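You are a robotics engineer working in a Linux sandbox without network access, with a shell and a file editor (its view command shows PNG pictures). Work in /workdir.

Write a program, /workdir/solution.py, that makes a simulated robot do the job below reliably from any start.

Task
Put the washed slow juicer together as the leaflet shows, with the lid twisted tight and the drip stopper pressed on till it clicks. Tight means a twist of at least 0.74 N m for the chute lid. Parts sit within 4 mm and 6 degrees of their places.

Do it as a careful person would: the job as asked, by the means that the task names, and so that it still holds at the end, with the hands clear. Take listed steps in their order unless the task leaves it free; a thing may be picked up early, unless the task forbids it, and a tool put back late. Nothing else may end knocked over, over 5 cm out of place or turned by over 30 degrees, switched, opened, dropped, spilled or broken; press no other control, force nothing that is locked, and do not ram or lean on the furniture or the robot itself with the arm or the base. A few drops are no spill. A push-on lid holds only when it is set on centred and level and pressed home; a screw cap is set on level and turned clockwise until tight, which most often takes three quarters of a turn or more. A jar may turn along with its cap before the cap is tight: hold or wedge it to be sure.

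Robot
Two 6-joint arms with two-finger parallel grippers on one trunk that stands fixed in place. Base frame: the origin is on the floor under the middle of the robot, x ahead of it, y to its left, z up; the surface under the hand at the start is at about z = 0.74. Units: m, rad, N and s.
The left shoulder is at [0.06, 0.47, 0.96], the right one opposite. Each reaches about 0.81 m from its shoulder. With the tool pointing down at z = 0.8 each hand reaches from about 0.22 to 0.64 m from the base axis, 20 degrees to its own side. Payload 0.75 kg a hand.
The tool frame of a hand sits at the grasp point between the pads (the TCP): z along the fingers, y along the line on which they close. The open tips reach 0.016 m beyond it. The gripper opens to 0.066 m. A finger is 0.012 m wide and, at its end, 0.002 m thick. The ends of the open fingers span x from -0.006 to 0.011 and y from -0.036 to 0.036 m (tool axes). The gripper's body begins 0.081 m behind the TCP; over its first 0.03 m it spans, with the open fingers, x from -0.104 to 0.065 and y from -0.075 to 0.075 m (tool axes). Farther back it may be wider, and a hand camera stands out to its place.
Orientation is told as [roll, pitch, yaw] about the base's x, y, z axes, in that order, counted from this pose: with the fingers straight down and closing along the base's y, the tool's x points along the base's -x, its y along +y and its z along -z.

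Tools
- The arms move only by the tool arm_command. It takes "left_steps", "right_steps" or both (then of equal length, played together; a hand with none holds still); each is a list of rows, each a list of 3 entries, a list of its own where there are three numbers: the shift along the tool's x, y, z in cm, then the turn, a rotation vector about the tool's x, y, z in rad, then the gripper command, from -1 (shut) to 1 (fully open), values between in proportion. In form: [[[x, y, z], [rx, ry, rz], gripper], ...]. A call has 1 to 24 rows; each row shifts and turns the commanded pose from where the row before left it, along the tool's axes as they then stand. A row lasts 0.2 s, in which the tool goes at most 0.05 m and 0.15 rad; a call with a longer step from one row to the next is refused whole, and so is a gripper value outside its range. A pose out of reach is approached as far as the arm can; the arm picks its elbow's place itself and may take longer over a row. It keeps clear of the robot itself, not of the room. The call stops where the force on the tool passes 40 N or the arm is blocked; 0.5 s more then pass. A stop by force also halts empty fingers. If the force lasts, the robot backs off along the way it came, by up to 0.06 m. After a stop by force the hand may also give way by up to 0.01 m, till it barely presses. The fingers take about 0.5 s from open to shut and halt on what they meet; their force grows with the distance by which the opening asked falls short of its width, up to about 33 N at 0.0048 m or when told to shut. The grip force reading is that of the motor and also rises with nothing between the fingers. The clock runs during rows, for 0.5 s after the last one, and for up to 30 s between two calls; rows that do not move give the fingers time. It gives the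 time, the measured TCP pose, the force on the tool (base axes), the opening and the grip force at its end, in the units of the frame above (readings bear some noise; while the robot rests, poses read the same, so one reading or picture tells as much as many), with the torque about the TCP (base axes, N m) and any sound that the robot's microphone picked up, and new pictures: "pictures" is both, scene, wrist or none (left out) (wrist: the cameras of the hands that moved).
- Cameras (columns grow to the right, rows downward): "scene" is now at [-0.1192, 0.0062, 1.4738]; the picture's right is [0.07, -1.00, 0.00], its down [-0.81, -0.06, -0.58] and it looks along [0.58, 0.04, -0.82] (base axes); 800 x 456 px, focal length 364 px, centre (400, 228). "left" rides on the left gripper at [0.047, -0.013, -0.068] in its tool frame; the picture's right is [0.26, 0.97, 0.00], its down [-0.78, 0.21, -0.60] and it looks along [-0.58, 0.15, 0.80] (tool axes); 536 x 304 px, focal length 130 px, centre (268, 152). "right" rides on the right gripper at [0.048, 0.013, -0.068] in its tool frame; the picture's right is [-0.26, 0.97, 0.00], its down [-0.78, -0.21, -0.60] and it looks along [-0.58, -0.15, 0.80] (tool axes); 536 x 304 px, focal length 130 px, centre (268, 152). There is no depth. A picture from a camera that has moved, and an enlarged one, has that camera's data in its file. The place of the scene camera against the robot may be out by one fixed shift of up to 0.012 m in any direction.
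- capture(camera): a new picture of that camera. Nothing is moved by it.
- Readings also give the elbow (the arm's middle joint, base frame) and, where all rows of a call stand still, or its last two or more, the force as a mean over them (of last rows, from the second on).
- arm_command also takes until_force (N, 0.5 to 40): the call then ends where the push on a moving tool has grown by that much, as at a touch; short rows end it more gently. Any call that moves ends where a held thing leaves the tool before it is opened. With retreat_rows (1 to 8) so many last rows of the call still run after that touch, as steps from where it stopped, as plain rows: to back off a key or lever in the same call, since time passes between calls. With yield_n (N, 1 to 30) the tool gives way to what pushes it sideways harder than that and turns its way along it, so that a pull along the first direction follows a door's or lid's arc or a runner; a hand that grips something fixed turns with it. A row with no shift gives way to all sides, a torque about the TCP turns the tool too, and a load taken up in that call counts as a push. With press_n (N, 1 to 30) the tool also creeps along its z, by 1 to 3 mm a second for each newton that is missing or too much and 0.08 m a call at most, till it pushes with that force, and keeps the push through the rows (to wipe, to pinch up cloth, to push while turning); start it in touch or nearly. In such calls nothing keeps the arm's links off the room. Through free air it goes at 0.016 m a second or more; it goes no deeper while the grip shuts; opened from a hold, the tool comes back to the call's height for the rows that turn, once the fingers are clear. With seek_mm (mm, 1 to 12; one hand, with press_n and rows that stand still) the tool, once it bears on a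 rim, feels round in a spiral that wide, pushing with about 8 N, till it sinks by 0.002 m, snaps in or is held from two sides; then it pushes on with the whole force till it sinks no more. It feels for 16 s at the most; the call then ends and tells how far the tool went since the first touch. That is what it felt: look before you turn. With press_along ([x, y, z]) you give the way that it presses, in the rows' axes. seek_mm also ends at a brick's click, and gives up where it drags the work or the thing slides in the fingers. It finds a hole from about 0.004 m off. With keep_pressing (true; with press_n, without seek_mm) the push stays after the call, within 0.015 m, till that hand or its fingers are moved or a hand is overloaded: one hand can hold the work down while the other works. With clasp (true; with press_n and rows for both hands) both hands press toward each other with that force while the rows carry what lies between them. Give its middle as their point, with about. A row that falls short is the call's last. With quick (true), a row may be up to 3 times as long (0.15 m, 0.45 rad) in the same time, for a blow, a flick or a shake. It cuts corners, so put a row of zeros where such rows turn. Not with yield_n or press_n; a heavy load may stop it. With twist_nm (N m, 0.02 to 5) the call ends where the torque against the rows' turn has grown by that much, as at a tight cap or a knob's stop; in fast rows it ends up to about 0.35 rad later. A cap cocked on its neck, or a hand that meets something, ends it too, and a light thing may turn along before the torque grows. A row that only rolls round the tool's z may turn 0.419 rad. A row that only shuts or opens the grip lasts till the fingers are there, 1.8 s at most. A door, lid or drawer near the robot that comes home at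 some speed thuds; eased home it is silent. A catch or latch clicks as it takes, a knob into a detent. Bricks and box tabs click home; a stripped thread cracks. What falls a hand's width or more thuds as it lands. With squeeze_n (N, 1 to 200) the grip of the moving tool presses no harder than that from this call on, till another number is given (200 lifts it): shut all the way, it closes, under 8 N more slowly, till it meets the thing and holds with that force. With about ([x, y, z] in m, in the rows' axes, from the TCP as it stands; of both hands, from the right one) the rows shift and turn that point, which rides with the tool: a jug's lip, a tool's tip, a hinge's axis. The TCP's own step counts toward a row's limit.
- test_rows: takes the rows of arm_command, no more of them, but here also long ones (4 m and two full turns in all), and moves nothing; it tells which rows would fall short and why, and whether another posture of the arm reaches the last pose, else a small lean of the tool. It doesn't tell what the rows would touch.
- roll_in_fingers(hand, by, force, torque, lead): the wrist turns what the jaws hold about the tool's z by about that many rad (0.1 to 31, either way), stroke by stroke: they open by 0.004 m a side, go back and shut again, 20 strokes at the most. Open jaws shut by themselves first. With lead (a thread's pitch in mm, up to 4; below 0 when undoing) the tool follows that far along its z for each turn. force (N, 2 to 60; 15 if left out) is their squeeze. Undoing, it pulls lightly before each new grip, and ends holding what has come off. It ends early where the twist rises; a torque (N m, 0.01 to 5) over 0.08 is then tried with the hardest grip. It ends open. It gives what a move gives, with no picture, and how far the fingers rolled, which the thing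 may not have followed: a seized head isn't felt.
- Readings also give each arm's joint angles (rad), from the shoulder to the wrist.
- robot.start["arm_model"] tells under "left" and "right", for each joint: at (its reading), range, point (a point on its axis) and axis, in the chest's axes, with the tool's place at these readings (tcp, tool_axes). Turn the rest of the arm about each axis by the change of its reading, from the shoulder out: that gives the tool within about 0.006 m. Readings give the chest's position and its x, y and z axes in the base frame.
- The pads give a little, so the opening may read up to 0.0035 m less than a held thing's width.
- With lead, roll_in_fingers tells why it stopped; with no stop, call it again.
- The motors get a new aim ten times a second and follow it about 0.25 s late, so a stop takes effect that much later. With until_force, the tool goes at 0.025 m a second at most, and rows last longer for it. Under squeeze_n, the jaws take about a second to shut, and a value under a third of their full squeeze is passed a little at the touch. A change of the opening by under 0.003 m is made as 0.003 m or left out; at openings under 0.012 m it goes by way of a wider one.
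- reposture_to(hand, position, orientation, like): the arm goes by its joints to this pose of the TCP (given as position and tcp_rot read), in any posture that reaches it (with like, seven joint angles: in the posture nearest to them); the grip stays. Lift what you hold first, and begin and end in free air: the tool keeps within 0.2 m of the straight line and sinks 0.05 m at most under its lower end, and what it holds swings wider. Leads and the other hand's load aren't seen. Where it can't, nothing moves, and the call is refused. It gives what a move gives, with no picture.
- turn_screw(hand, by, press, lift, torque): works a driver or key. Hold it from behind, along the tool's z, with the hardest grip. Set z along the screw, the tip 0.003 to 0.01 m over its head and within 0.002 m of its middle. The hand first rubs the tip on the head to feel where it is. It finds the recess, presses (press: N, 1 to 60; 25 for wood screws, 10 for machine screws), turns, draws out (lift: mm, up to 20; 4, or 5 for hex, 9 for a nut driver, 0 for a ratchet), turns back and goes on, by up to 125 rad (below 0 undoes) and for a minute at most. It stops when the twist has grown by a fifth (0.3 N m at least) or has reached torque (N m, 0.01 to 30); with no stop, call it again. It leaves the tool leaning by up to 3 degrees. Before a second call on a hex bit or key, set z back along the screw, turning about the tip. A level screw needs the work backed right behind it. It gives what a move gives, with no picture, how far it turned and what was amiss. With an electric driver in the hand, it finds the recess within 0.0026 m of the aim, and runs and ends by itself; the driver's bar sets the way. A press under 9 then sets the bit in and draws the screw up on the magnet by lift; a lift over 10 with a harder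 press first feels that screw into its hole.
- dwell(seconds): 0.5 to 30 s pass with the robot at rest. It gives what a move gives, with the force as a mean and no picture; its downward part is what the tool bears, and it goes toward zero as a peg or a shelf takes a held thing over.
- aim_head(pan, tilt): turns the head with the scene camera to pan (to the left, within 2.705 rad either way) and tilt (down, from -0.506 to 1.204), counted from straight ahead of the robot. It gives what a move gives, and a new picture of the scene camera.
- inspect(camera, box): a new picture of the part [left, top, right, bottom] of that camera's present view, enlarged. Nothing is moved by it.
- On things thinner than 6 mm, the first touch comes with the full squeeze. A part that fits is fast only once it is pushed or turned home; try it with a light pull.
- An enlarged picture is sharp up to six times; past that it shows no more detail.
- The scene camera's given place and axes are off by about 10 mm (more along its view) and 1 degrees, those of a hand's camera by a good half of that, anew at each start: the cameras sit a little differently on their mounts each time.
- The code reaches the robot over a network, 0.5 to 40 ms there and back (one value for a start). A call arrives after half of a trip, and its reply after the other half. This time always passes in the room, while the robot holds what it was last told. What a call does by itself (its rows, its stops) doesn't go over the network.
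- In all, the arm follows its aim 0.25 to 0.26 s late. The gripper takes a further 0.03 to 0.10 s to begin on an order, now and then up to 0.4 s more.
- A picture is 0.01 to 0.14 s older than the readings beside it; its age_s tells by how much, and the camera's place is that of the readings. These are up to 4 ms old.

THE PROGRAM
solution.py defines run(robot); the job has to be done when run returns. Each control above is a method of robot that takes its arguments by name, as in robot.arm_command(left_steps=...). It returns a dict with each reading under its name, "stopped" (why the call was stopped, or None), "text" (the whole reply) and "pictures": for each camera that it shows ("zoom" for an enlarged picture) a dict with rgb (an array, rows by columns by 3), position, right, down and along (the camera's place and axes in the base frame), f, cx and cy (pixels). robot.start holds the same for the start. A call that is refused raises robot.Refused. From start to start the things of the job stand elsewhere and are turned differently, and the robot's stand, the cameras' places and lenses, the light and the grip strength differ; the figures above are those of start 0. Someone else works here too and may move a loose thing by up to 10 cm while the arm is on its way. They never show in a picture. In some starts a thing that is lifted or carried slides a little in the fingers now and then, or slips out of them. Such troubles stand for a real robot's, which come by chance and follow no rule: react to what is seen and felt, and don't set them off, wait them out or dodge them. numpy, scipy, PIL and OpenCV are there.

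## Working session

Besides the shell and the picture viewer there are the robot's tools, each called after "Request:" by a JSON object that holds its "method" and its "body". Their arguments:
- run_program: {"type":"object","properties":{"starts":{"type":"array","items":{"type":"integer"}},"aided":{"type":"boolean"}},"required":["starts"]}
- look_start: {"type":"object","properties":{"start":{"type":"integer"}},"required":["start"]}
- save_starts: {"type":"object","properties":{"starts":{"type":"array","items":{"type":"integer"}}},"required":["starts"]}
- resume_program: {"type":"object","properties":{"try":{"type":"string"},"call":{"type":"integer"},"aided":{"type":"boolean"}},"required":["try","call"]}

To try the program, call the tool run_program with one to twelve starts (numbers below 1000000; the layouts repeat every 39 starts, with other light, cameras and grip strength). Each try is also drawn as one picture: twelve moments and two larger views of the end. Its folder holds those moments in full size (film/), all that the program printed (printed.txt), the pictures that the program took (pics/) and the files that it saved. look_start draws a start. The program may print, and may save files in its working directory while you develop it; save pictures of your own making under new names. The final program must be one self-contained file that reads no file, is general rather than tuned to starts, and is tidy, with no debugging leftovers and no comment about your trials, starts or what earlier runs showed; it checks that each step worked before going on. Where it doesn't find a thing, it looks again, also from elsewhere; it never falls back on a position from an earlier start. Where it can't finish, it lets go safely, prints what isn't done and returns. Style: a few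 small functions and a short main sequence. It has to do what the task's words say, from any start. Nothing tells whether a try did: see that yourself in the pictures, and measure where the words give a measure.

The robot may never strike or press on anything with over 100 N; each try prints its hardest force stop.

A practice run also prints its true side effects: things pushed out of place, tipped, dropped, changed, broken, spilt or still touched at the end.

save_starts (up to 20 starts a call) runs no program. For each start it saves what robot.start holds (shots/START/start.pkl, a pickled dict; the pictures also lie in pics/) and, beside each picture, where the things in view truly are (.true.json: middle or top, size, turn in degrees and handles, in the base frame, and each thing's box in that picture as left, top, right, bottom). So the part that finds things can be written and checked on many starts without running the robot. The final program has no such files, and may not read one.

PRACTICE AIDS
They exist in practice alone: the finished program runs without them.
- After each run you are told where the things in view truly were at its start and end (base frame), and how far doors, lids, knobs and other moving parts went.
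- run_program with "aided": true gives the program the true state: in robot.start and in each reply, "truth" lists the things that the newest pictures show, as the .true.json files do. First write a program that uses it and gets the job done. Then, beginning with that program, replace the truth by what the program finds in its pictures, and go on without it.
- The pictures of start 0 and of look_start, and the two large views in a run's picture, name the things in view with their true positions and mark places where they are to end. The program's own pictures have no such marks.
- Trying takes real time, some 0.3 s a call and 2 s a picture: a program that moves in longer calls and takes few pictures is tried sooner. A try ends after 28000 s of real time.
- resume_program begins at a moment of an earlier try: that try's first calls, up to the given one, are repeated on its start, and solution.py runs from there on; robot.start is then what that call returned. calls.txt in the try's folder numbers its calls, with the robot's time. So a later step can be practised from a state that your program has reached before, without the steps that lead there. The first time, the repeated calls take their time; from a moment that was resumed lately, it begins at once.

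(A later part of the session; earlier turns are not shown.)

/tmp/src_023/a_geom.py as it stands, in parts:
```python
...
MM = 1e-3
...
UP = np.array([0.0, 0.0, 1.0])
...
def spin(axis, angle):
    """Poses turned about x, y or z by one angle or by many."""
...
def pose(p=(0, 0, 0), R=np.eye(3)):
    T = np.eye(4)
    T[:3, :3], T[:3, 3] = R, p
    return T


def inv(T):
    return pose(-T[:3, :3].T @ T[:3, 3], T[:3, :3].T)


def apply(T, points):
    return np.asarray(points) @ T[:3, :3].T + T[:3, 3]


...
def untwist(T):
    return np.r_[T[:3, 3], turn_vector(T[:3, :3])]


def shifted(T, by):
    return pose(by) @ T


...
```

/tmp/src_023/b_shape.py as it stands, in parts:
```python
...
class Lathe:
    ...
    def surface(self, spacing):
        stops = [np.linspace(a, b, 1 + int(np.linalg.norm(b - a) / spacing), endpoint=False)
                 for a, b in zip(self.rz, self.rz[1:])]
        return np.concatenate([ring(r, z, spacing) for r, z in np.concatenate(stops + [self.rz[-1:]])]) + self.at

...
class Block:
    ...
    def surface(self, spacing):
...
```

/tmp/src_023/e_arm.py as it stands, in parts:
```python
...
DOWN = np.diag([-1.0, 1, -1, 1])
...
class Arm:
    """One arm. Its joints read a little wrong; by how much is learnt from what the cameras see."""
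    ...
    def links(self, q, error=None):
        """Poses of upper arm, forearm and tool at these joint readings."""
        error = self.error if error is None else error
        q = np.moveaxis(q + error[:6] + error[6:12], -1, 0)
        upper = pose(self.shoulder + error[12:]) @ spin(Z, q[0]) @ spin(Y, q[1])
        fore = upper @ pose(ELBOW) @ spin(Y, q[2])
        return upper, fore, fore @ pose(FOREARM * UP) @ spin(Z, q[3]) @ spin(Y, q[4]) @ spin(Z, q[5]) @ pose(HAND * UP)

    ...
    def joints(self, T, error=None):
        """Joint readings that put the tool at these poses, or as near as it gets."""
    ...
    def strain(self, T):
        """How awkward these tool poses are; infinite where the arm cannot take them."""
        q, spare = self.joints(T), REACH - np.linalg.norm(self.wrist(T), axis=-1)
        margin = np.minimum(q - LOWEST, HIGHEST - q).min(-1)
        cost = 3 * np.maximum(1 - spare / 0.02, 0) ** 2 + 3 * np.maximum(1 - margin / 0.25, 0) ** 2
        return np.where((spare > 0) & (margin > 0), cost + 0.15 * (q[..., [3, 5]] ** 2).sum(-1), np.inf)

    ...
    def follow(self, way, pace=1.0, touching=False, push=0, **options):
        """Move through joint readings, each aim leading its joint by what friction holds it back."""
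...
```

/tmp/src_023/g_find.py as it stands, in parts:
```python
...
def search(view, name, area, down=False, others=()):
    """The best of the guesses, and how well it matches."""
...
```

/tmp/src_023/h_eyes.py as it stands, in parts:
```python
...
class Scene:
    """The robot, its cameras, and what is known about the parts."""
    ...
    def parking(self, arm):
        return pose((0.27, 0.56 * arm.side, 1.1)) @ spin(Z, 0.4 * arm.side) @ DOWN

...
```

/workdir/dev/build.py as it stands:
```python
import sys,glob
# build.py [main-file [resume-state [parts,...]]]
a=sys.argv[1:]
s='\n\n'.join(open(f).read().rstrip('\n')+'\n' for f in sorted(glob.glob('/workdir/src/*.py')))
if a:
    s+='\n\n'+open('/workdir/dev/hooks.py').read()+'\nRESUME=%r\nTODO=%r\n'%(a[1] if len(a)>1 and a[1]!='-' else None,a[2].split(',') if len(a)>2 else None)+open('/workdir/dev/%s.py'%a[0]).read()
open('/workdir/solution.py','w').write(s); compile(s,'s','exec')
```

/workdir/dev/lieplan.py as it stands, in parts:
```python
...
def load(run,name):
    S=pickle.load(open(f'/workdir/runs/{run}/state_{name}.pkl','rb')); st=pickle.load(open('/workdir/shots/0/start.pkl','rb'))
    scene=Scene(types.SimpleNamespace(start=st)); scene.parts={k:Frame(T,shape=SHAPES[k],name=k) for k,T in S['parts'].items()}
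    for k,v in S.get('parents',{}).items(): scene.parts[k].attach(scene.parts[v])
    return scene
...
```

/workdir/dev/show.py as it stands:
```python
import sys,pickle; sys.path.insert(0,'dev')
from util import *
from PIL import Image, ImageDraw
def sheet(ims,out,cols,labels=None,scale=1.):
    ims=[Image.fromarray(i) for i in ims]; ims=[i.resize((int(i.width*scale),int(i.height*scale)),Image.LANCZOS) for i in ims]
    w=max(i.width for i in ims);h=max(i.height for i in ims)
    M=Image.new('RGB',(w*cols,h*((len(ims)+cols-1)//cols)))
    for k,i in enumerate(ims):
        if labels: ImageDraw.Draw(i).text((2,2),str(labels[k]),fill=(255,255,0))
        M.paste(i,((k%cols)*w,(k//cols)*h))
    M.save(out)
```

View /workdir/runs/023_start50/film.png

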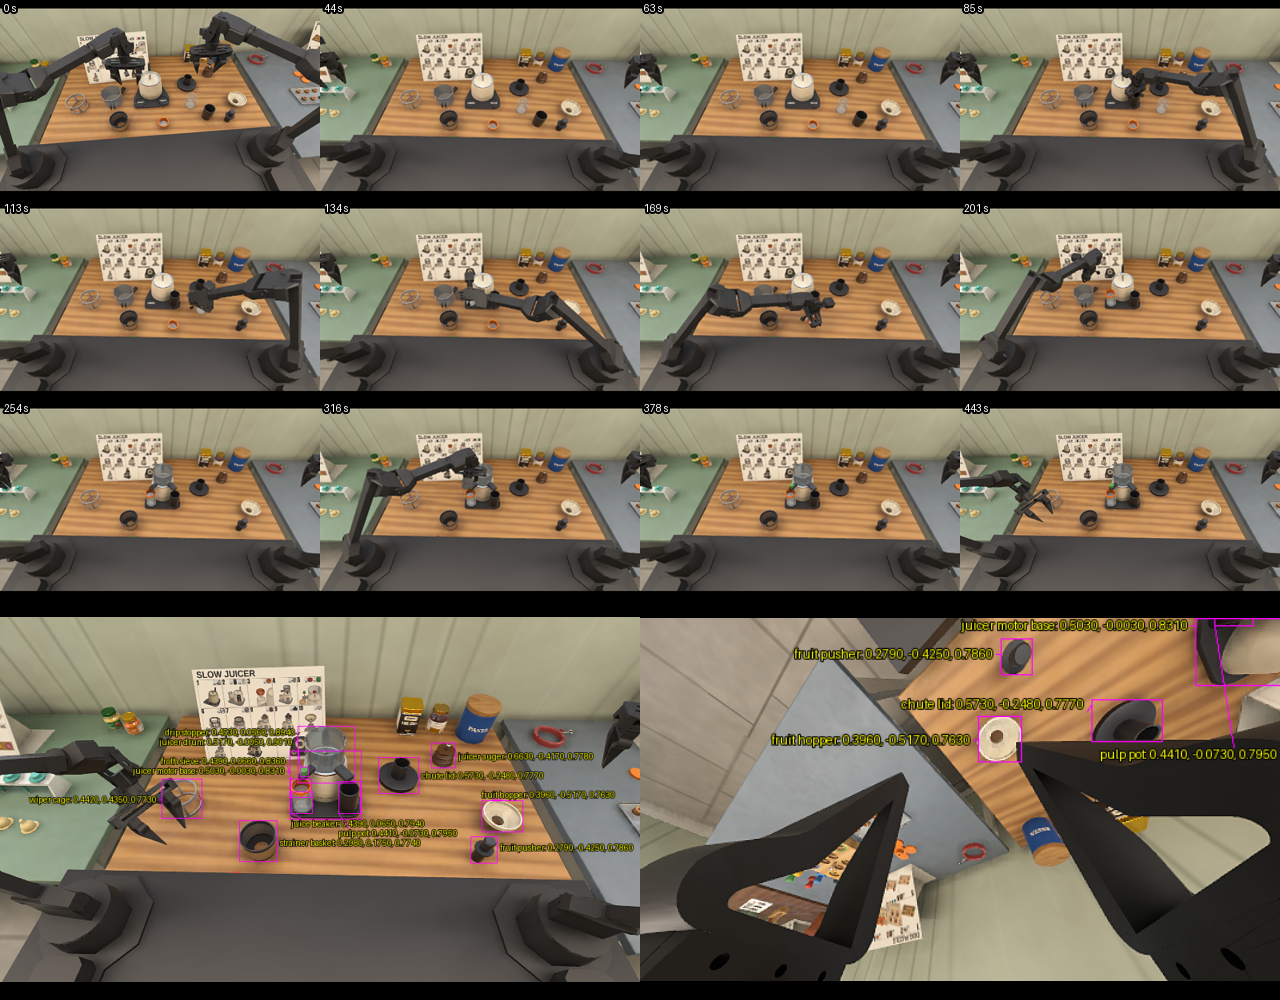

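```bash
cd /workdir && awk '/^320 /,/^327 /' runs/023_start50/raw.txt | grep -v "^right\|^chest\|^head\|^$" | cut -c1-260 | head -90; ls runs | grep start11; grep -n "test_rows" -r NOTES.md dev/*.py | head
```

```text
320 inspect {'camera': 'scene', 'box': [214.52667665748683, 275.5511625138753, 347.8600099908201, 351.5511625138753]} 
 6.00 times; it has an f, cx and cy of its own
321 arm_command {'left_steps': 6} 
 time: 412.4
left_position: [0.2182, 0.2699, 0.7916]
left_tcp_rot: [0.066, 0.578, 1.131]
left_contact_force: [2.2, 0.2, 2.9]
left_moment: [-0.03, 0.09, -0.06]
left_grip_width: 0.0497
left_grip_force: 0.0
left_joint angles: [0.461, 0.241, 0.0, 2.519, 0.986, 0.716, 0.7]
left_elbow: [0.1759, 0.4119, 1.2371]
left hand out of reach, approached as far as the arm can: row 2 (row 2: the arm would meet the robot's body; short by 0.01 m and 0.0 rad)
left joints allow a turn about the tool's z of: [2.269, -0.524]
322 arm_command {'left_steps': 1} 
 time: 413.1
left_position: [0.2216, 0.2918, 0.814]
left_tcp_rot: [0.094, 0.567, 1.147]
left_contact_force: [-0.3, 0.1, -4.9]
left_moment: [-0.01, -0.08, 0.02]
left_grip_width: 0.0497
left_grip_force: 0.0
left_joint angles: [0.377, 0.145, 0.0, 2.52, 0.824, 0.808, 0.813]
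left_elbow: [0.1549, 0.4318, 1.2481]
left joints allow a turn about the tool's z of: [3.84, -2.094]
323 arm_command {'left_steps': 2} 
 time: 414.2
left_position: [0.2214, 0.293, 0.8148]
left_tcp_rot: [0.098, 0.564, 1.143]
left_contact_force: [-2.5, 0.1, -3.7]
left_mean force: [-1.58, 0.21, -4.2]
left_moment: [0.03, -0.11, 0.03]
left_grip_width: 0.0536
left_grip_force: 0.0
left_joint angles: [0.377, 0.141, 0.0, 2.52, 0.812, 0.812, 0.822]
left_elbow: [0.154, 0.433, 1.249]
left joints allow a turn about the tool's z of: [3.84, -2.094]
324 arm_command {'left_steps': 5} 
 time: 415.7
left_position: [0.2462, 0.3423, 0.8857]
left_tcp_rot: [0.11, 0.546, 1.156]
left_contact_force: [-0.1, 0.1, -5.6]
left_moment: [-0.04, -0.14, 0.04]
left_grip_width: 0.0536
left_grip_force: 0.1
left_joint angles: [0.169, -0.079, 0.0, 2.417, 0.552, 1.134, 0.97]
left_elbow: [0.096, 0.464, 1.264]
left joints allow a turn about the tool's z of: [4.014, -1.92]
325 arm_command {'left_steps': 1} 
 time: 416.4
left_position: [0.2464, 0.3557, 0.899]
left_tcp_rot: [0.138, 0.541, 1.166]
left_contact_force: [0.1, -0.8, -4.9]
left_moment: [-0.02, -0.08, 0.05]
left_grip_width: 0.0536
left_grip_force: 0.2
left_joint angles: [0.124, -0.108, 0.0, 2.391, 0.504, 1.215, 0.986]
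left_elbow: [0.087, 0.467, 1.2649]
left joints allow a turn about the tool's z of: [4.014, -1.92]
326 arm_command {'left_steps': 10} 
 time: 419.1
left_position: [0.2519, 0.5833, 1.1193]
left_tcp_rot: [0.052, -0.024, 0.529]
left_contact_force: [-0.1, -0.9, -3.8]
left_moment: [-0.02, -0.1, 0.09]
left_grip_width: 0.0536
left_grip_force: 0.0
left_joint angles: [-0.485, -0.445, 0.0, 1.806, -0.054, 1.759, 0.033]
left_elbow: [-0.007, 0.435, 1.2558]
left joints allow a turn about the tool's z of: [2.967, -2.967]
327 inspect {'camera': 'scene', 'box': [0, 114.0, 400.0, 342.0]} 
018_start11
019_start11
020_start11
```

```bash
cd /workdir && for r in runs/*_start11; do echo $r; grep -n "PLAN\|TROUBLE" $r/log.txt | cut -c1-140 | head -20; done; grep -B6 -A12 TROUBLE runs/023_start40/log.txt runs/023_start41/log.txt -h | grep -v "per view\|  glide\|trim" | cut -c1-200 | head -70
```

```text
runs/018_start11
25:29 57s PLAN drum left lean 28 flip 0 pinch 1 cost 4.2 drop 0 2.8s
39:40 73s TROUBLE in pick_up Trouble the drum is not seen in the fingers
58:56 97s PLAN drum left lean 34 flip 0 pinch 1 cost 3.0 drop 0 2.8s
117:109 154s PLAN seal None 9.7s
118:109 154s PLAN seal None 3.5s
119:109 154s PLAN seal left lean 16 flip 1 pinch 0 cost 4.1 drop 0 5.4s
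120:109 154s PLAN seal left lean 26 flip 0 pinch 0 cost 14.6 drop 35 5.8s
130:119 190s TROUBLE in grasp Trouble the fingers missed the seal
138:126 197s PLAN seal left lean 38 flip 0 pinch 0 cost 22.5 drop 45 13.9s
149:138 230s TROUBLE in grasp Trouble the fingers missed the seal
164:151 251s PLAN seal None 14.6s
165:151 251s PLAN seal None 5.1s
166:151 251s PLAN seal left lean 14 flip 1 pinch 0 cost 4.8 drop 0 7.6s
167:151 251s PLAN seal left lean 26 flip 0 pinch 0 cost 14.6 drop 35 7.9s
174:156 284s TROUBLE in pick_up Trouble the seal is not where it was
188:168 304s PLAN seal None 19.1s
189:168 304s PLAN seal None 5.3s
190:168 304s PLAN seal left lean 16 flip 1 pinch 0 cost 4.8 drop 0 7.6s
191:168 304s PLAN seal left lean 26 flip 0 pinch 0 cost 14.5 drop 35 7.4s
196:171 338s TROUBLE in pick_up Trouble the seal is not where it was
runs/019_start11
25:31 63s PLAN drum left lean 34 flip 0 pinch 1 cost 6.8 drop 0 2.2s
91:94 144s PLAN stopper left lean 10 flip 0 pinch 0 cost 5.3 drop 0 6.5s
167:167 235s PLAN seal None 9.4s
168:167 235s PLAN seal None 5.2s
169:167 235s PLAN seal left lean 6 flip 0 pinch 0 cost 3.6 drop 0 8.2s
170:167 235s PLAN seal left lean 28 flip 1 pinch 0 cost 16.8 drop 39 4.2s
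177:173 270s TROUBLE in pick_up Trouble the seal is not where it was
187:182 283s PLAN seal left lean 28 flip 1 pinch 0 cost 17.1 drop 39 5.1s
runs/020_start11
25:35 70s PLAN pot right lean 10 flip 0 pinch 0 cost 0.4 drop 0 0.3s
73:74 109s PLAN beaker right lean 40 flip 0 pinch 0 cost 4.1 drop 0 0.6s
119:115 154s PLAN sieve left lean 10 flip 0 pinch 0 cost 3.8 drop 0 2.2s
166:153 196s PLAN drum left lean 34 flip 0 pinch 1 cost 5.4 drop 0 3.2s
228:211 291s PLAN stopper left lean 10 flip 0 pinch 0 cost 5.7 drop 0 10.5s
301:278 384s PLAN seal None 5.7s
302:278 384s PLAN seal None 1.6s
303:278 384s PLAN seal left lean 8 flip 0 pinch 0 cost 4.2 drop 0 6.5s
304:278 384s PLAN seal left lean 28 flip 1 pinch 0 cost 16.9 drop 39 2.7s
335:311 436s PLAN seal left lean 28 flip 1 pinch 0 cost 17.0 drop 39 2.6s
377:350 493s PLAN cage left lean 34 flip 1 pinch 1 cost 11.1 drop 20 4.3s
417:385 542s PLAN basket right lean 34 flip 0 pinch 1 cost 9.4 drop 19 7.5s
461:425 605s PLAN auger right lean 40 flip 0 pinch 0 cost 1.7 drop 0 0.1s
514:477 668s PLAN lid right lean 40 flip 0 pinch 0 cost 1.9 drop 0 0.1s
613:584 828s PLAN hopper right lean 45 flip 0 pinch 1 cost 4.1 drop 0 0.3s
618:587 837s TROUBLE in pick_up Trouble the hopper is not where it was
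628:594 845s PLAN hopper right lean 45 flip 0 pinch 1 cost 4.2 drop 0 0.1s
674:635 894s PLAN pusher right lean 50 flip 0 pinch 0 cost 3.0 drop 0 0.1s
163 187s   fit stop:0.15 beak:0.30 drum:0.13 siev:0.00 f:1.00 f:0.11 | hand [ 1.4 -2.4  1.5  0.4  0.1 -0.2] drum [ 1.1 -2.5  1.2 14.8 -4.4 -0.2] 0.5s
163 187s       drum 487.4 217.0 z36.4 t15.0 y-89 | true 490 233 z-2..87 t2 y-93
163 187s   fit stop:0.00 beak:0.12 drum:0.26 siev:0.38 f:0.12 f:0.00 | hand [  5.9 -13.9   9.9   3.1   0.1  -1.7] drum [-0.1 -7.3 -0.7  3.7 -0.6 -3.9] 0.5s
163 187s       drum 476.9 215.3 z21.7 t0.6 y-92 | true 490 233 z-2..87 t2 y-93
163 187s TROUBLE in pick_up Trouble the drum is not seen in the fingers
164 190s    ! arm_command stopped in row 1 (left hand): the held thing left the tool; the commanded pose is now the measured one
164 190s TROUBLE in clear_hands Stopped the left arm was stopped: stopped in row 1 (left hand): the held thing left the tool; the commanded pose is now the measured one
165 191s - lose drum 0.0s
168 198s   travel l miss 2
168 198s - clear_hands  0.2s
170 198s - trace drum ['0.61 drum 498.5 216.3 z0.0 t0.0 y-94', '0.48 drum 493.0 216.1 z55.3 t91.8 y144', '0.30 drum 509.6 202.2 z80.3 t174.4 y-51'] | true 490 234 z0..80 t0 y-92 75.1s
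171 198s   fit drum:0.83 | drum [ 0.  -0.1  0.   0.  -0.  -0.2] 0.3s
171 198s       drum 498.4 216.3 z0.0 t0.0 y-94 | true 490 234 z0..80 t0 y-92
171 198s   fit drum:0.83 | drum [ 0.3 -0.6  0.6 -0.  -0.1 -0.2] 0.3s
171 198s       drum 497.9 216.1 z0.6 t0.1 y-94 | true 490 234 z0..80 t0 y-92
171 198s   fit drum:0.47 | drum [ 6.7 -1.2 -4.5 -2.1 -6.5 -5.9] 0.3s
171 198s       drum 488.9 215.0 z57.6 t92.6 y131 | true 490 234 z0..80 t0 y-92
171 198s   fit drum:0.23 | drum [ 7.   1.  -7.4 -3.  -4.3 -5.4] 0.3s
--
210 226s - plan_part  1.1s
211 234s   travel l miss 7
213 234s   fit stop:0.07 beak:0.69 f:0.45 | hand [ 0.3 -0.5  0.3  0.1  0.  -0.2] stopper [ 0.5 -1.1  0.   0.   0.  -0. ] 0.2s
213 234s       stopper 341.2 163.6 z0.0 t0.0 y-0 | true 410 178 z0..18 t1 y-84
213 234s - lose stopper 0.0s
213 234s TROUBLE in pick_up Trouble the stopper is not where it was
216 241s   travel l miss 2
216 241s - clear_hands  0.2s
218 241s - trace stopper ['1.00 stopper 429.9 173.3 z-0.0 t0.0 y-0'] | true 434 181 z0..18 t0 y-84 0.4s
219 241s   fit stop:1.00 | stopper [-0.2 -0.1 -0.   0.  -0.   0. ] 0.1s
219 241s       stopper 429.7 173.1 z-0.0 t0.0 y0 | true 434 181 z0..18 t0 y-84
219 241s   fit stop:1.00 | stopper [ 1.3  0.3 -0.8  2.  -6.4  0. ] 0.1s
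219 241s       stopper 430.2 173.3 z-0.8 t6.7 y0 | true 434 181 z0..18 t0 y-84
219 241s - choose stopper 429.7 173.1 z-0.0 t0.0 y0 0.4s
220 241s   fit stop:1.00 | stopper [-0. -0. -0.  0. -0.  0.] 0.1s
220 241s       stopper 429.6 173.1 z-0.0 t0.0 y0 | true 434 181 z0..18 t0 y-84
220 241s - confirm True stopper 429.6 173.1 z-0.0 t0.0 y0 0.2s
```

```bash
cd /workdir && cat > dev/main_probe.py <<'E'

def run(robot):
    import json
    rng=np.random.default_rng(1); out=[]
    scene=Scene(robot)
    for arm in scene.arms: arm.follow([arm.joints(scene.parking(arm))])
    for arm in scene.arms:
        arm.follow([arm.joints(pose((.3,.2*arm.side,1.0))@DOWN)])
        C=arm.links(arm.q+arm.lead)[2]; n=0
        while n<220:
            T=pose((rng.uniform(.17,.26),arm.side*rng.uniform(-.05,.56),.745))@spin(Z,rng.uniform(-np.pi,np.pi))@spin(Y,-rng.uniform(0,.8))@DOWN@spin(Z,np.pi*rng.integers(2))
            H=shifted(T,.2*UP)
            if not np.isfinite(arm.strain(np.array([T,H])).max()): continue
            g=float(rng.choice([1,.3,-1])); way=np.linspace(arm.q,arm.joints(H),7)[1:]
            P=[C,*arm.links(way)[2],*[shifted(T,z*UP) for z in np.arange(.16,-.001,-.01)]]
            rows=[[(100*d[:3]).tolist(),d[3:].tolist(),g] for d in (untwist(inv(A)@B) for A,B in zip(P,P[1:]))]
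            try: txt=robot.test_rows(**{arm.name+'_steps':rows})['text']
            except robot.Refused as e: txt='REFUSED '+str(e)
            out.append(dict(side=arm.side,T=T.tolist(),g=g,text=txt)); n+=1
        arm.follow([arm.joints(scene.parking(arm))])
    json.dump(out,open('probe.json','w'))
E
python3 dev/build.py main_probe
```

```text
(no output)
```

Request:
{"method": "run_program", "body": {"starts": [11]}}

```text
start 11: the program ran to its end; ended at 30 s after 446 calls; force stops 0; side effects: none; picture: runs/024_start11/film.png
truly, at the start (base frame, m): juicer motor base middle [0.503, -0.003, 0.831], turned -89.0 degrees; juice beaker middle [0.4, -0.237, 0.782], turned 94.0 degrees; pulp pot middle [0.313, -0.315, 0.782], turned -65.0 degrees; froth sieve middle [0.283, -0.063, 0.753], turned -66.0 degrees; juicer drum middle [0.481, 0.234, 0.78], turned 95.0 degrees; shaft seal middle [0.205, 0.231, 0.745], turned 170.0 degrees; wiper cage middle [0.442, 0.435, 0.773], turned 29.0 degrees; strainer basket middle [0.298, 0.175, 0.774], turned 6.0 degrees; juicer auger middle [0.663, -0.417, 0.778], turned -177.0 degrees; fruit hopper middle [0.396, -0.517, 0.763], turned -178.0 degrees; fruit pusher middle [0.279, -0.425, 0.786], turned 86.0 degrees; drip stopper middle [0.208, 0.144, 0.749], turned -129.0 degrees; chute lid middle [0.573, -0.248, 0.777], turned 102.0 degrees; lid middle [0.835, -0.315, 0.847], turned -95.0 degrees; lid middle [0.835, -0.425, 0.832], turned -78.0 degrees
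truly, at the end (base frame, m): juicer motor base middle [0.503, -0.003, 0.831], turned -89.0 degrees; juice beaker middle [0.4, -0.237, 0.782], turned 94.0 degrees; pulp pot middle [0.313, -0.315, 0.782], turned -65.0 degrees; froth sieve middle [0.283, -0.063, 0.753], turned -66.0 degrees; juicer drum middle [0.481, 0.234, 0.78], turned 95.0 degrees; shaft seal middle [0.205, 0.231, 0.745], turned 170.0 degrees; wiper cage middle [0.442, 0.435, 0.773], turned 29.0 degrees; strainer basket middle [0.298, 0.175, 0.774], turned 6.0 degrees; juicer auger middle [0.663, -0.417, 0.778], turned -177.0 degrees; fruit hopper middle [0.396, -0.517, 0.763], turned -178.0 degrees; fruit pusher middle [0.279, -0.425, 0.786], turned 86.0 degrees; drip stopper middle [0.208, 0.144, 0.749], turned -129.0 degrees; chute lid middle [0.573, -0.248, 0.777], turned 102.0 degrees
```

```bash
cd /workdir && python3 - <<'E'
import json,re,collections
P=json.load(open('runs/024_start11/probe.json'))
print(collections.Counter(re.sub(r'[\d.]+','N',p['text'])[:150] for p in P).most_common(12))
for p in P[:6]: print(p['text'][:900],'\n')
E
cat dev/lib.py | head -20
```

```text
[('every row is in reach', 124), ("left hand would fall short: row N, N, N, N, N, N, N, N, N, N (row N: the arm would meet the robot's body; short by N m and N rad; no clear posture rea", 46), ("right hand would fall short: row N, N, N, N, N, N, N, N, N, N (row N: the arm would meet the robot's body; short by N m and N rad; no clear posture re", 42), ("right hand would fall short: row N, N, N, N, N, N, N, N, N, N, N (row N: the arm would meet the robot's body; short by N m and N rad; no clear posture", 29), ("left hand would fall short: row N, N, N, N, N, N, N, N, N, N, N (row N: the arm would meet the robot's body; short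 by N m and N rad; no clear posture ", 22), ("left hand would fall short: row N, N, N, N, N, N, N, N, N (row N: the arm would meet the robot's body; short by N m and N rad; no clear posture reache", 17), ("right hand would fall short: row N, N, N, N, N, N, N, N, N (row N: the arm would meet the robot's body; short by N m and N rad; no clear posture reach", 16), ("left hand would fall short: row N, N, N, N, N, N (row N: the arm would meet the robot's body; short by N m and N rad; no clear posture reaches the las", 14), ("left hand would fall short: row N, N, N, N, N (row N: the arm would meet the robot's body; short by N m and N rad; no clear posture reaches the last p", 12), ("left hand would fall short: row N, N, N, N, N, N, N, N (row N: the arm would meet the robot's body; short by N m and N rad; no clear posture reaches t", 12), ("left hand would fall short: row N, N, N, N, N, N, N (row N: the arm would meet the robot's body; short by N m and N rad; no clear posture reaches the ", 12), ("right hand would fall short: row N, N, N, N, N, N, N (row N: the arm would meet the robot's body; short by N m and N rad; no clear posture reaches the", 12)]
left hand would fall short: row 13, 14, 15, 16, 17, 18, 19, 20, 21, 22, 23 (row 13: the arm would meet the robot's body; short by 0.004 m and 0.0 rad; no clear posture reaches the last pose from here) 

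left hand would fall short: row 22, 23 (row 22: the arm would meet the robot's body; short by 0.005 m and 0.0 rad; no clear posture reaches the last pose from here; it does with the tool turned by [0.035, 0.244, 0.105] rad about the base axes) 

every row is in reach 

left hand would fall short: row 19, 20, 21, 22, 23 (row 19: the arm would meet the robot's body; short by 0.009 m and 0.0 rad; no clear posture reaches the last pose from here; it does with the tool turned by [-0.122, 0.209, 0.105] rad about the base axes) 

every row is in reach 

left hand would fall short: row 13, 14, 15, 16, 17, 18, 19, 20, 21, 22, 23 (row 13: the arm would meet the robot's body; short by 0.004 m and 0.0 rad; no clear posture reaches the last pose from here) 

import sys,pickle,glob,os,time; sys.path.insert(0,'/workdir/dev')
from show import sheet
import util
for _f in sorted(glob.glob('/workdir/src/*.py')): exec(compile(open(_f).read(),_f,'exec'))
np.set_printoptions(precision=2,suppress=True,linewidth=170)
def camT(P):
    R=np.c_[P['right'],P['down'],P['along']]; u,_,v=np.linalg.svd(R); return pose(P['position'],u@v)
def overlay(view,bodies,k=1,crop=True,pad=25,step=5):
    im=cv2.resize(view.rgb,None,fx=k,fy=k,interpolation=cv2.INTER_CUBIC); U=[]
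    for b in bodies:
        p,t=view.outline(b,bodies,step)
        if not len(p): continue
        uv=view.project(p); d=view.misses(uv,view.normals(p,t))[1]; U.append(uv)
        for (u,v),e in zip(uv,d): cv2.circle(im,(int(((u+.5)*k-.5)*16),int(((v+.5)*k-.5)*16)),10,(0,255,0) if e<1.3 else (255,0,255),-1,cv2.LINE_AA,4)
    if crop and U:
        U=np.concatenate(U)*k; a=np.maximum(U.min(0)-pad,0).astype(int); b=(U.max(0)+pad).astype(int); im=im[a[1]:b[1],a[0]:b[0]]
    return np.ascontiguousarray(im)
def fitsize(im,w,h=None):
    s=min(w/im.shape[1],(h or w)/im.shape[0]); return cv2.resize(im,None,fx=s,fy=s,interpolation=cv2.INTER_AREA if s<1 else cv2.INTER_CUBIC)
```

```bash
cd /workdir/dev && cat > probefit.py <<'E'
from lib import *
import json,re,types
P=json.load(open('/workdir/runs/024_start11/probe.json'))
st=pickle.load(open('/workdir/shots/0/start.pkl','rb')); st['text']=''
arms={1:Arm(types.SimpleNamespace(start=st),'left',1),-1:Arm(types.SimpleNamespace(start=st),'right',-1)}
C=[];F=[]
for p in P:
    T=np.array(p['T']); m=re.search(r"\(row (\d+): the arm would meet the robot's body; short by ([\d.]+) m",p['text'])
    if m and int(m.group(1))>7: C.append((p['side'],shifted(T,(.16-.01*(int(m.group(1))-7)+float(m.group(2)))*UP),(p['g']+1)*.033))
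    elif p['text'].startswith('every'): F.append((p['side'],T,(p['g']+1)*.033))
    else: print(p['text'][:200])
print(len(C),len(F))
def pieces(side,T,w):
    a=arms[side]; out=[(b,T) for b in a.hand.shape]+[(a.fore.shape[0],a.links(a.joints(T))[1])]
    for f,s in zip(a.fingers,(1,-1)): out+=[(b,T@pose((0,s*w/2,0))) for b in f.shape]
    return [apply(X,b.surface(3*MM)) for b,X in out]
def dist(pts,x,z):
    dx,dz=pts[:,0]-x,pts[:,2]-z
    return (np.hypot(dx.clip(0),dz.clip(0))+np.minimum(np.maximum(dx,dz),0)).min()
if __name__=='__main__':
  PC=[pieces(*c) for c in C]; PF=[pieces(*c) for c in F]
  for x,z in itertools.product((.17,.175,.18,.185,.19),(.82,.83,.84,.85)):
    d=np.array([[dist(q,x,z) for q in ps] for ps in PC])*1e3; m=d.min(1)
    print(x,z,'contact gap pct',np.percentile(m,[1,10,50,90,99]),'free min',np.percentile([min(dist(q,x,z) for q in ps)*1e3 for ps in PF],[0,5,10]))
  d=np.array([[dist(q,.17,.83) for q in ps] for ps in PC])*1e3
  for k in range(9):
    s=d.argmin(1)==k
    if s.any(): print(k,s.sum(),np.percentile(d[s,k],[0,10,50,90,100]))
E
OMP_NUM_THREADS=1 python3 probefit.py
```

```text
right hand would fall short: row 7, 8, 9, 10, 11, 12, 13, 14, 15, 16, 17, 18, 19, 20, 21, 22, 23 (row 7: the arm would meet the robot's body; short by 0.02 m and 0.0 rad; no clear posture reaches the 
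right hand would fall short: row 7, 8, 9, 10, 11, 12, 13, 14, 15, 16, 17, 18, 19, 20, 21, 22, 23 (row 7: the arm would meet the robot's body; short by 0.006 m and 0.0 rad; no clear posture reaches the
314 124
0.17 0.82 contact gap pct [-1.68  5.01 11.92 24.52 54.76] free min [-4.02  3.57  6.98]
0.17 0.83 contact gap pct [-8.1  -1.86  3.87 17.55 44.76] free min [-5.44  0.04  1.56]
0.17 0.84 contact gap pct [-16.27 -10.65  -1.72  12.12  34.76] free min [-10.99  -5.08  -1.  ]
0.17 0.85 contact gap pct [-25.63 -19.75  -5.99   9.99  24.92] free min [-17.97 -10.41  -5.09]
0.175 0.82 contact gap pct [-4.05  2.13 10.42 21.21 54.76] free min [-9.02 -0.61  3.89]
0.175 0.83 contact gap pct [-10.78  -3.12   1.79  14.55  44.76] free min [-10.44  -3.44  -2.19]
0.175 0.84 contact gap pct [-17.35 -11.03  -4.24   8.32  34.76] free min [-12.68  -7.8   -4.55]
0.175 0.85 contact gap pct [-25.75 -20.15  -9.09   5.39  24.92] free min [-19.81 -12.29  -7.69]
0.18 0.82 contact gap pct [-7.34 -0.25  9.45 17.74 54.76] free min [-14.02  -3.23   0.02]
0.18 0.83 contact gap pct [-11.68  -5.27   0.66  11.42  44.76] free min [-14.02  -6.44  -4.21]
0.18 0.84 contact gap pct [-18.1  -11.86  -6.42   5.49  34.76] free min [-15.44  -9.96  -8.45]
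0.18 0.85 contact gap pct [-26.27 -20.65 -11.72   0.54  24.76] free min [-20.99 -15.08 -11.  ]
0.185 0.82 contact gap pct [-11.57  -3.75   8.98  15.83  53.78] free min [-18.37  -6.19  -3.83]
0.185 0.83 contact gap pct [-14.05  -8.09  -0.1    7.39  44.76] free min [-19.02 -10.61  -6.37]
0.185 0.84 contact gap pct [-20.78 -13.12  -8.28   1.52  34.76] free min [-20.44 -13.44 -12.19]
0.185 0.85 contact gap pct [-27.35 -21.03 -14.24  -2.94  24.76] free min [-22.68 -17.8  -14.55]
0.19 0.82 contact gap pct [-16.09  -6.6    8.33  14.93  53.17] free min [-22.7  -10.54  -8.01]
0.19 0.83 contact gap pct [-17.34 -10.25  -0.89   5.85  44.06] free min [-24.02 -13.23  -9.98]
0.19 0.84 contact gap pct [-21.68 -15.27  -9.34  -1.04  34.76] free min [-24.02 -16.44 -14.21]
0.19 0.85 contact gap pct [-28.1  -21.86 -16.42  -5.56  24.76] free min [-25.44 -19.96 -18.45]
0 19 [-1.23 -0.61  6.3  13.2  32.32]
2 32 [-5.22 -3.97 -1.01  5.97 60.9 ]
3 20 [-11.44  -8.67  -5.88   3.3   16.32]
5 104 [-1.95  0.63  4.35 17.16 44.83]
6 20 [-4.58 -0.71  5.98 18.3  29.68]
7 94 [-0.41  0.84  4.97 21.63 62.18]
8 25 [-6.36 -1.19  7.69 31.77 34.31]
```

```bash
cd /workdir/dev && cat > probefit2.py <<'E'
from probefit import *
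from scipy.optimize import minimize
PC=[pieces(*c) for c in C]; PF=[pieces(*c) for c in F]
d=np.array([[dist(q,.17,.83) for q in ps] for ps in PC])*1e3; m=d.min(1); y=np.array([abs(c[1][1,3]) for c in C]); x=np.array([c[1][0,3] for c in C]); z=np.array([c[1][2,3] for c in C])
for a,b in zip(np.arange(0,.56,.07),np.arange(.07,.6,.07)):
    s=(y>=a)&(y<b); print('%.2f'%a,s.sum(),np.percentile(m[s],[0,10,50,90,100]))
s=y<.3
for k in range(9):
    t=s&(d.argmin(1)==k)
    if t.any(): print(k,t.sum(),np.percentile(d[t,k],[0,10,50,90,100]))
for i in np.argsort(-m)[:25]: print('%.0f'%m[i],d[i].argmin(),C[i][0],C[i][1][:3,3]*1e3,C[i][1][:3,2],C[i][1][:3,0],C[i][2])
print()
for i in [i for i in np.argsort(-m) if y[i]<.3][:25]: print('%.0f'%m[i],d[i].argmin(),C[i][0],C[i][1][:3,3]*1e3,C[i][1][:3,2],C[i][1][:3,0],C[i][2])
E
OMP_NUM_THREADS=1 python3 probefit2.py | tail -n +4
```

```text
0.00 90 [-9.97 -2.93  1.5  10.91 25.36]
0.07 59 [-11.44  -1.91   3.25  13.99  34.31]
0.14 44 [-6.95 -3.12  2.72 12.56 30.72]
0.21 46 [-8.53 -0.41  4.02 13.74 30.32]
0.28 33 [-1.97  3.3   5.82 22.91 30.11]
0.35 19 [ 0.59  1.46  7.86 26.82 44.33]
0.42 9 [-1.72  2.81 14.11 48.3  62.18]
0.49 14 [ 3.54  5.73 14.62 42.25 60.9 ]
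0 13 [-1.23 -0.64  2.69  8.54  9.07]
2 29 [-5.22 -4.05 -1.02  2.84  7.09]
3 19 [-11.44  -8.82  -6.     3.31  16.32]
5 83 [-1.95  0.17  3.63 10.82 30.72]
6 14 [-4.58 -1.01  4.38 15.6  29.68]
7 76 [-0.41  0.69  3.87 15.33 30.32]
8 16 [-6.36 -1.58  8.34 31.61 34.31]
62 7 -1 [ 197.37 -477.92  900.  ] [-0.16  0.66 -0.73] [-0.17  0.71  0.68] 0.0
61 2 1 [255.02 539.27 793.  ] [-0.03  0.   -1.  ] [ 1.   -0.05 -0.03] 0.0429
45 7 -1 [ 185.89 -538.13  889.  ] [-0.31  0.43 -0.85] [-0.49  0.69  0.53] 0.066
45 5 1 [199.64 427.9  890.  ] [-0.17 -0.34 -0.92] [-0.41 -0.83  0.38] 0.066
44 5 -1 [ 175.91 -390.93  887.  ] [-0.19 -0.63 -0.75] [-0.22 -0.72  0.66] 0.0429
36 5 -1 [ 217.38 -510.28  837.  ] [-0.17 -0.3  -0.94] [-0.46 -0.82  0.35] 0.0
34 8 1 [228.32 111.99 798.  ] [-0.1  -0.27 -0.96] [ 0.34  0.9  -0.29] 0.0
34 8 1 [229.43  99.79 800.  ] [-0.02  0.17 -0.99] [-0.11  0.98  0.17] 0.0
33 8 -1 [ 232.79 -494.55  791.  ] [-0.07 -0.15 -0.99] [ 0.43  0.89 -0.16] 0.0
33 5 -1 [ 219.12 -539.51  835.  ] [ 0.05  0.43 -0.9 ] [-0.11 -0.9  -0.43] 0.0
32 0 1 [226.47 366.86 805.  ] [-0.11 -0.45 -0.89] [ 0.21  0.86 -0.46] 0.0
32 7 -1 [ 217.7  -443.33  814.  ] [-0.24  0.46 -0.85] [-0.4   0.76  0.52] 0.0
31 5 -1 [ 214.39 -194.13  814.  ] [-0.3   0.51 -0.81] [ 0.41 -0.69 -0.59] 0.0
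30 7 1 [205.23 275.33 849.  ] [-0.12 -0.18 -0.98] [ 0.53  0.82 -0.22] 0.0
30 7 1 [227.75 291.51 818.  ] [ 0.11  0.23 -0.97] [0.42 0.87 0.25] 0.0
30 6 -1 [ 229.17 -218.44  806.  ] [ 0.04 -0.07 -1.  ] [ 0.45 -0.89  0.08] 0.0
29 8 -1 [ 227.99 -136.    808.  ] [-0.01 -0.47 -0.89] [ 0.02  0.88 -0.47] 0.0
27 7 1 [199.64 320.21 850.  ] [ 0.01  0.1  -0.99] [0.13 0.99 0.1 ] 0.0
25 7 1 [203.36 382.87 849.  ] [-0.07  0.1  -0.99] [-0.6   0.79  0.12] 0.0
25 7 -1 [206.24  -4.06 841.  ] [-0.23  0.29 -0.93] [-0.57  0.73  0.38] 0.0
25 5 1 [218.96 317.98 829.  ] [ 0.22  0.26 -0.94] [-0.6  -0.73 -0.34] 0.0
24 7 -1 [ 199.18 -295.66  849.  ] [-0.13  0.39 -0.91] [-0.29  0.86  0.41] 0.0
24 6 1 [251.84 468.12 833.  ] [ 0.14 -0.68 -0.72] [ 0.14 -0.71  0.69] 0.066
23 8 -1 [234.95 -17.82 795.  ] [ 0.07 -0.21 -0.97] [-0.32  0.92 -0.22] 0.0
22 7 1 [195.67  89.14 847.  ] [-0.07  0.53 -0.85] [-0.11  0.84  0.53] 0.0

34 8 1 [228.32 111.99 798.  ] [-0.1  -0.27 -0.96] [ 0.34  0.9  -0.29] 0.0
34 8 1 [229.43  99.79 800.  ] [-0.02  0.17 -0.99] [-0.11  0.98  0.17] 0.0
31 5 -1 [ 214.39 -194.13  814.  ] [-0.3   0.51 -0.81] [ 0.41 -0.69 -0.59] 0.0
30 7 1 [205.23 275.33 849.  ] [-0.12 -0.18 -0.98] [ 0.53  0.82 -0.22] 0.0
30 7 1 [227.75 291.51 818.  ] [ 0.11  0.23 -0.97] [0.42 0.87 0.25] 0.0
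30 6 -1 [ 229.17 -218.44  806.  ] [ 0.04 -0.07 -1.  ] [ 0.45 -0.89  0.08] 0.0
29 8 -1 [ 227.99 -136.    808.  ] [-0.01 -0.47 -0.89] [ 0.02  0.88 -0.47] 0.0
25 7 -1 [206.24  -4.06 841.  ] [-0.23  0.29 -0.93] [-0.57  0.73  0.38] 0.0
24 7 -1 [ 199.18 -295.66  849.  ] [-0.13  0.39 -0.91] [-0.29  0.86  0.41] 0.0
23 8 -1 [234.95 -17.82 795.  ] [ 0.07 -0.21 -0.97] [-0.32  0.92 -0.22] 0.0
22 7 1 [195.67  89.14 847.  ] [-0.07  0.53 -0.85] [-0.11  0.84  0.53] 0.0
21 7 -1 [206.93 -81.29 831.  ] [-0.03  0.03 -1.  ] [-0.75  0.66  0.05] 0.0
20 5 1 [200.71 -26.23 845.  ] [-0.4  -0.45 -0.8 ] [-0.53 -0.59  0.6 ] 0.0
18 5 1 [198.77  21.9  832.  ] [-0.11  0.06 -0.99] [ 0.85 -0.5  -0.13] 0.0
18 5 1 [197.29 226.63 849.  ] [-0.21 -0.24 -0.95] [-0.63 -0.71  0.32] 0.0
17 7 1 [211.38 288.74 807.  ] [ 0.02  0.01 -1.  ] [0.92 0.39 0.02] 0.0
17 6 -1 [ 226.79 -286.83  809.  ] [ 0.32 -0.17 -0.93] [ 0.82 -0.44  0.37] 0.0
16 3 -1 [ 204.05 -144.38  846.  ] [ 0.26 -0.65 -0.71] [-0.26  0.66 -0.7 ] 0.0
15 7 1 [211.22  48.1  825.  ] [ 0.29 -0.21 -0.94] [-0.75  0.55 -0.35] 0.0
15 7 -1 [192.76 -76.34 849.  ] [ 0.4  -0.44 -0.8 ] [-0.54  0.59 -0.6 ] 0.0
15 7 -1 [ 187.85 -212.14  851.  ] [ 0.05 -0.52 -0.85] [-0.08  0.85 -0.53] 0.0
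15 5 1 [227.4  146.36 805.  ] [-0.02 -0.16 -0.99] [-0.14 -0.98  0.16] 0.0429
14 7 1 [189.57 253.31 851.  ] [-0.33 -0.23 -0.92] [ 0.75  0.53 -0.4 ] 0.0
14 7 1 [221.86 171.63 818.  ] [-0.02 -0.09 -1.  ] [ 0.16  0.98 -0.09] 0.0429
14 7 1 [225.37  79.26 801.  ] [-0.13  0.32 -0.94] [-0.34  0.87  0.35] 0.0429
```

```bash
cd /workdir/dev && sed -i 's/^PC=.*/C=[(a,b,.066) for a,b,c in C]; F=[(a,b,.066) for a,b,c in F]; PC=[pieces(*c) for c in C]; PF=[pieces(*c) for c in F]/; s/\[:25\]/[:10]/' probefit2.py && cat >> probefit2.py <<'E'
for x,z in itertools.product((.165,.17,.175,.18),(.82,.825,.83,.835)):
    m=np.array([min(dist(q,x,z) for q in ps) for ps,yy in zip(PC,y) if yy<.33])*1e3
    print(x,z,np.percentile(m,[1,10,50,90,99]),m.std())
E
OMP_NUM_THREADS=1 python3 probefit2.py | tail -n +4
```

```text
0.00 90 [-9.97 -3.16  0.12  3.01  6.3 ]
0.07 59 [-11.44  -1.91   1.76   3.69   5.12]
0.14 44 [-6.95 -3.12  1.95  4.4   5.75]
0.21 46 [-8.53 -0.68  3.05  4.43  5.65]
0.28 33 [-1.97  1.73  4.26  5.83  6.29]
0.35 19 [-0.9   1.13  5.78 13.16 44.33]
0.42 9 [-1.72  2.59  7.39 47.39 57.65]
0.49 14 [ 0.73  2.51  6.42 37.32 60.69]
0 7 [-1.23 -0.88  0.27  4.13  6.3 ]
2 27 [-5.22 -4.08 -1.19  1.84  3.06]
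3 15 [-11.44  -9.39  -6.8   -4.27  -3.19]
5 80 [-1.95 -0.7   2.49  4.11  5.67]
6 16 [-4.58 -2.02  2.59  5.6   5.75]
7 86 [-1.78 -0.03  1.89  4.48  5.83]
8 19 [-6.36 -2.19  0.06  3.34  4.68]
61 6 1 [255.02 539.27 793.  ] [-0.03  0.   -1.  ] [ 1.   -0.05 -0.03] 0.066
58 7 -1 [ 197.37 -477.92  900.  ] [-0.16  0.66 -0.73] [-0.17  0.71  0.68] 0.066
45 7 -1 [ 185.89 -538.13  889.  ] [-0.31  0.43 -0.85] [-0.49  0.69  0.53] 0.066
45 5 1 [199.64 427.9  890.  ] [-0.17 -0.34 -0.92] [-0.41 -0.83  0.38] 0.066
44 5 -1 [ 175.91 -390.93  887.  ] [-0.19 -0.63 -0.75] [-0.22 -0.72  0.66] 0.066
24 6 1 [251.84 468.12 833.  ] [ 0.14 -0.68 -0.72] [ 0.14 -0.71  0.69] 0.066
20 5 -1 [ 244.41 -516.7   823.  ] [ 0.17  0.3  -0.94] [-0.47 -0.81 -0.34] 0.066
19 5 1 [196.01 389.21 864.  ] [-0.25 -0.28 -0.93] [-0.62 -0.69  0.38] 0.066
12 5 1 [189.35 374.59 856.  ] [-0.35 -0.37 -0.86] [-0.59 -0.63  0.51] 0.066
11 7 1 [212.42 481.74 844.  ] [-0.22 -0.25 -0.94] [ 0.61  0.72 -0.33] 0.066

6 0 1 [246.23  25.92 761.  ] [ 0.02  0.15 -0.99] [0.1  0.98 0.15] 0.066
6 7 1 [211.38 288.74 807.  ] [ 0.02  0.01 -1.  ] [0.92 0.39 0.02] 0.066
6 6 1 [224.09 191.62 795.  ] [-0.01  0.01 -1.  ] [ 0.81 -0.58 -0.01] 0.066
6 5 1 [213.11 280.1  840.  ] [-0.13 -0.57 -0.81] [-0.19 -0.79  0.58] 0.066
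6 7 1 [203.47 241.02 846.  ] [-0.12 -0.13 -0.98] [ 0.68  0.71 -0.18] 0.066
6 6 -1 [ 226.79 -286.83  809.  ] [ 0.32 -0.17 -0.93] [ 0.82 -0.44  0.37] 0.066
6 7 1 [227.75 291.51 818.  ] [ 0.11  0.23 -0.97] [0.42 0.87 0.25] 0.066
6 6 1 [223.95 273.26 811.  ] [ 0.42 -0.15 -0.89] [ 0.84 -0.3   0.45] 0.066
6 6 1 [238.91 -43.04 758.  ] [-0.13 -0.44 -0.89] [-0.25 -0.85  0.46] 0.066
5 7 1 [170.5  262.02 849.  ] [ 0.08  0.56 -0.82] [0.12 0.81 0.57] 0.066
0.165 0.82 [-1.01  6.21 11.37 14.23 16.07] 3.450529236340478
0.165 0.825 [-3.25  2.66  7.53 10.8  12.66] 3.4948537819407974
0.165 0.83 [-7.66 -1.57  3.48  8.4  10.32] 4.048586125326091
0.165 0.835 [-11.93  -6.02  -0.42   6.25   8.62] 4.893776831737131
0.17 0.82 [-2.72  3.57  9.35 12.97 14.36] 3.8910818398531726
0.17 0.825 [-6.01  0.76  5.42  8.5   9.4 ] 3.2243851856274004
0.17 0.83 [-8.25 -2.34  1.77  4.38  6.06] 3.0728691779963344
0.17 0.835 [-12.66  -6.57  -1.9    1.98   4.13] 3.626794515965984
0.175 0.82 [-7.19  0.3   7.71 12.96 14.36] 5.107797119133749
0.175 0.825 [-7.72 -1.7   3.61  7.96  9.36] 3.9149745251645074
0.175 0.83 [-11.01  -4.24  -0.17   2.97   4.36] 3.0763739249914805
0.175 0.835 [-13.25  -7.34  -3.28  -1.     0.27] 2.917464075805481
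0.18 0.82 [-12.03  -3.26   7.04  12.96  14.36] 6.552216858500239
0.18 0.825 [-12.19  -4.7    2.39   7.96   9.36] 5.147133648220141
0.18 0.83 [-12.72  -6.7   -1.71   2.96   4.36] 3.8940936386192595
0.18 0.835 [-16.01  -9.24  -5.17  -2.04  -0.64] 3.0666727163127003
```

```bash
cd /workdir && grep -H "out of reach" runs/02[0-3]_*/raw.txt | cut -c1-220 | head -40; grep -h -i "fall short\|short by" runs/02[0-3]_*/raw.txt | wc -l
```

```text
runs/020_start11/raw.txt:left hand out of reach, approached as far as the arm can: row 2 (row 2: the arm would meet the robot's body; short by 0.008 m and 0.0 rad)
runs/020_start14/raw.txt:left hand out of reach, approached as far as the arm can: row 5 (row 5: the arm would meet the robot's body; short by 0.004 m and 0.0 rad)
runs/020_start14/raw.txt:left hand out of reach, approached as far as the arm can: row 1 (row 1: the arm would meet the robot's body; short by 0.004 m and 0.0 rad)
runs/021_start12/raw.txt:left hand out of reach, approached as far as the arm can: row 5 (row 5: the arm would meet the robot's body; short by 0.004 m and 0.0 rad)
runs/021_start12/raw.txt:left hand out of reach, approached as far as the arm can: row 1 (row 1: the arm would meet the robot's body; short by 0.004 m and 0.017 rad)
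runs/021_start15/raw.txt:left hand out of reach, approached as far as the arm can: row 5 (row 5: the arm would meet the robot's body; short by 0.004 m and 0.0 rad)
runs/021_start15/raw.txt:left hand out of reach, approached as far as the arm can: row 1 (row 1: the arm would meet the robot's body; short by 0.005 m and 0.017 rad)
runs/022_start52/raw.txt:left hand out of reach, approached as far as the arm can: row 2 (row 2: the arm would meet the robot's body; short by 0.005 m and 0.0 rad)
runs/022_start57/raw.txt:right hand out of reach, approached as far as the arm can: row 15 (row 15: the arm would meet the robot's body; short by 0.008 m and 0.035 rad)
runs/023_start50/raw.txt:left hand out of reach, approached as far as the arm can: row 5 (row 5: the arm would meet the robot's body; short by 0.003 m and 0.0 rad)
runs/023_start50/raw.txt:left hand out of reach, approached as far as the arm can: row 2 (row 2: the arm would meet the robot's body; short by 0.01 m and 0.0 rad)
runs/023_start50/raw.txt:left hand out of reach, approached as far as the arm can: row 2 (row 2: the arm would meet the robot's body; short by 0.008 m and 0.0 rad)
12
```

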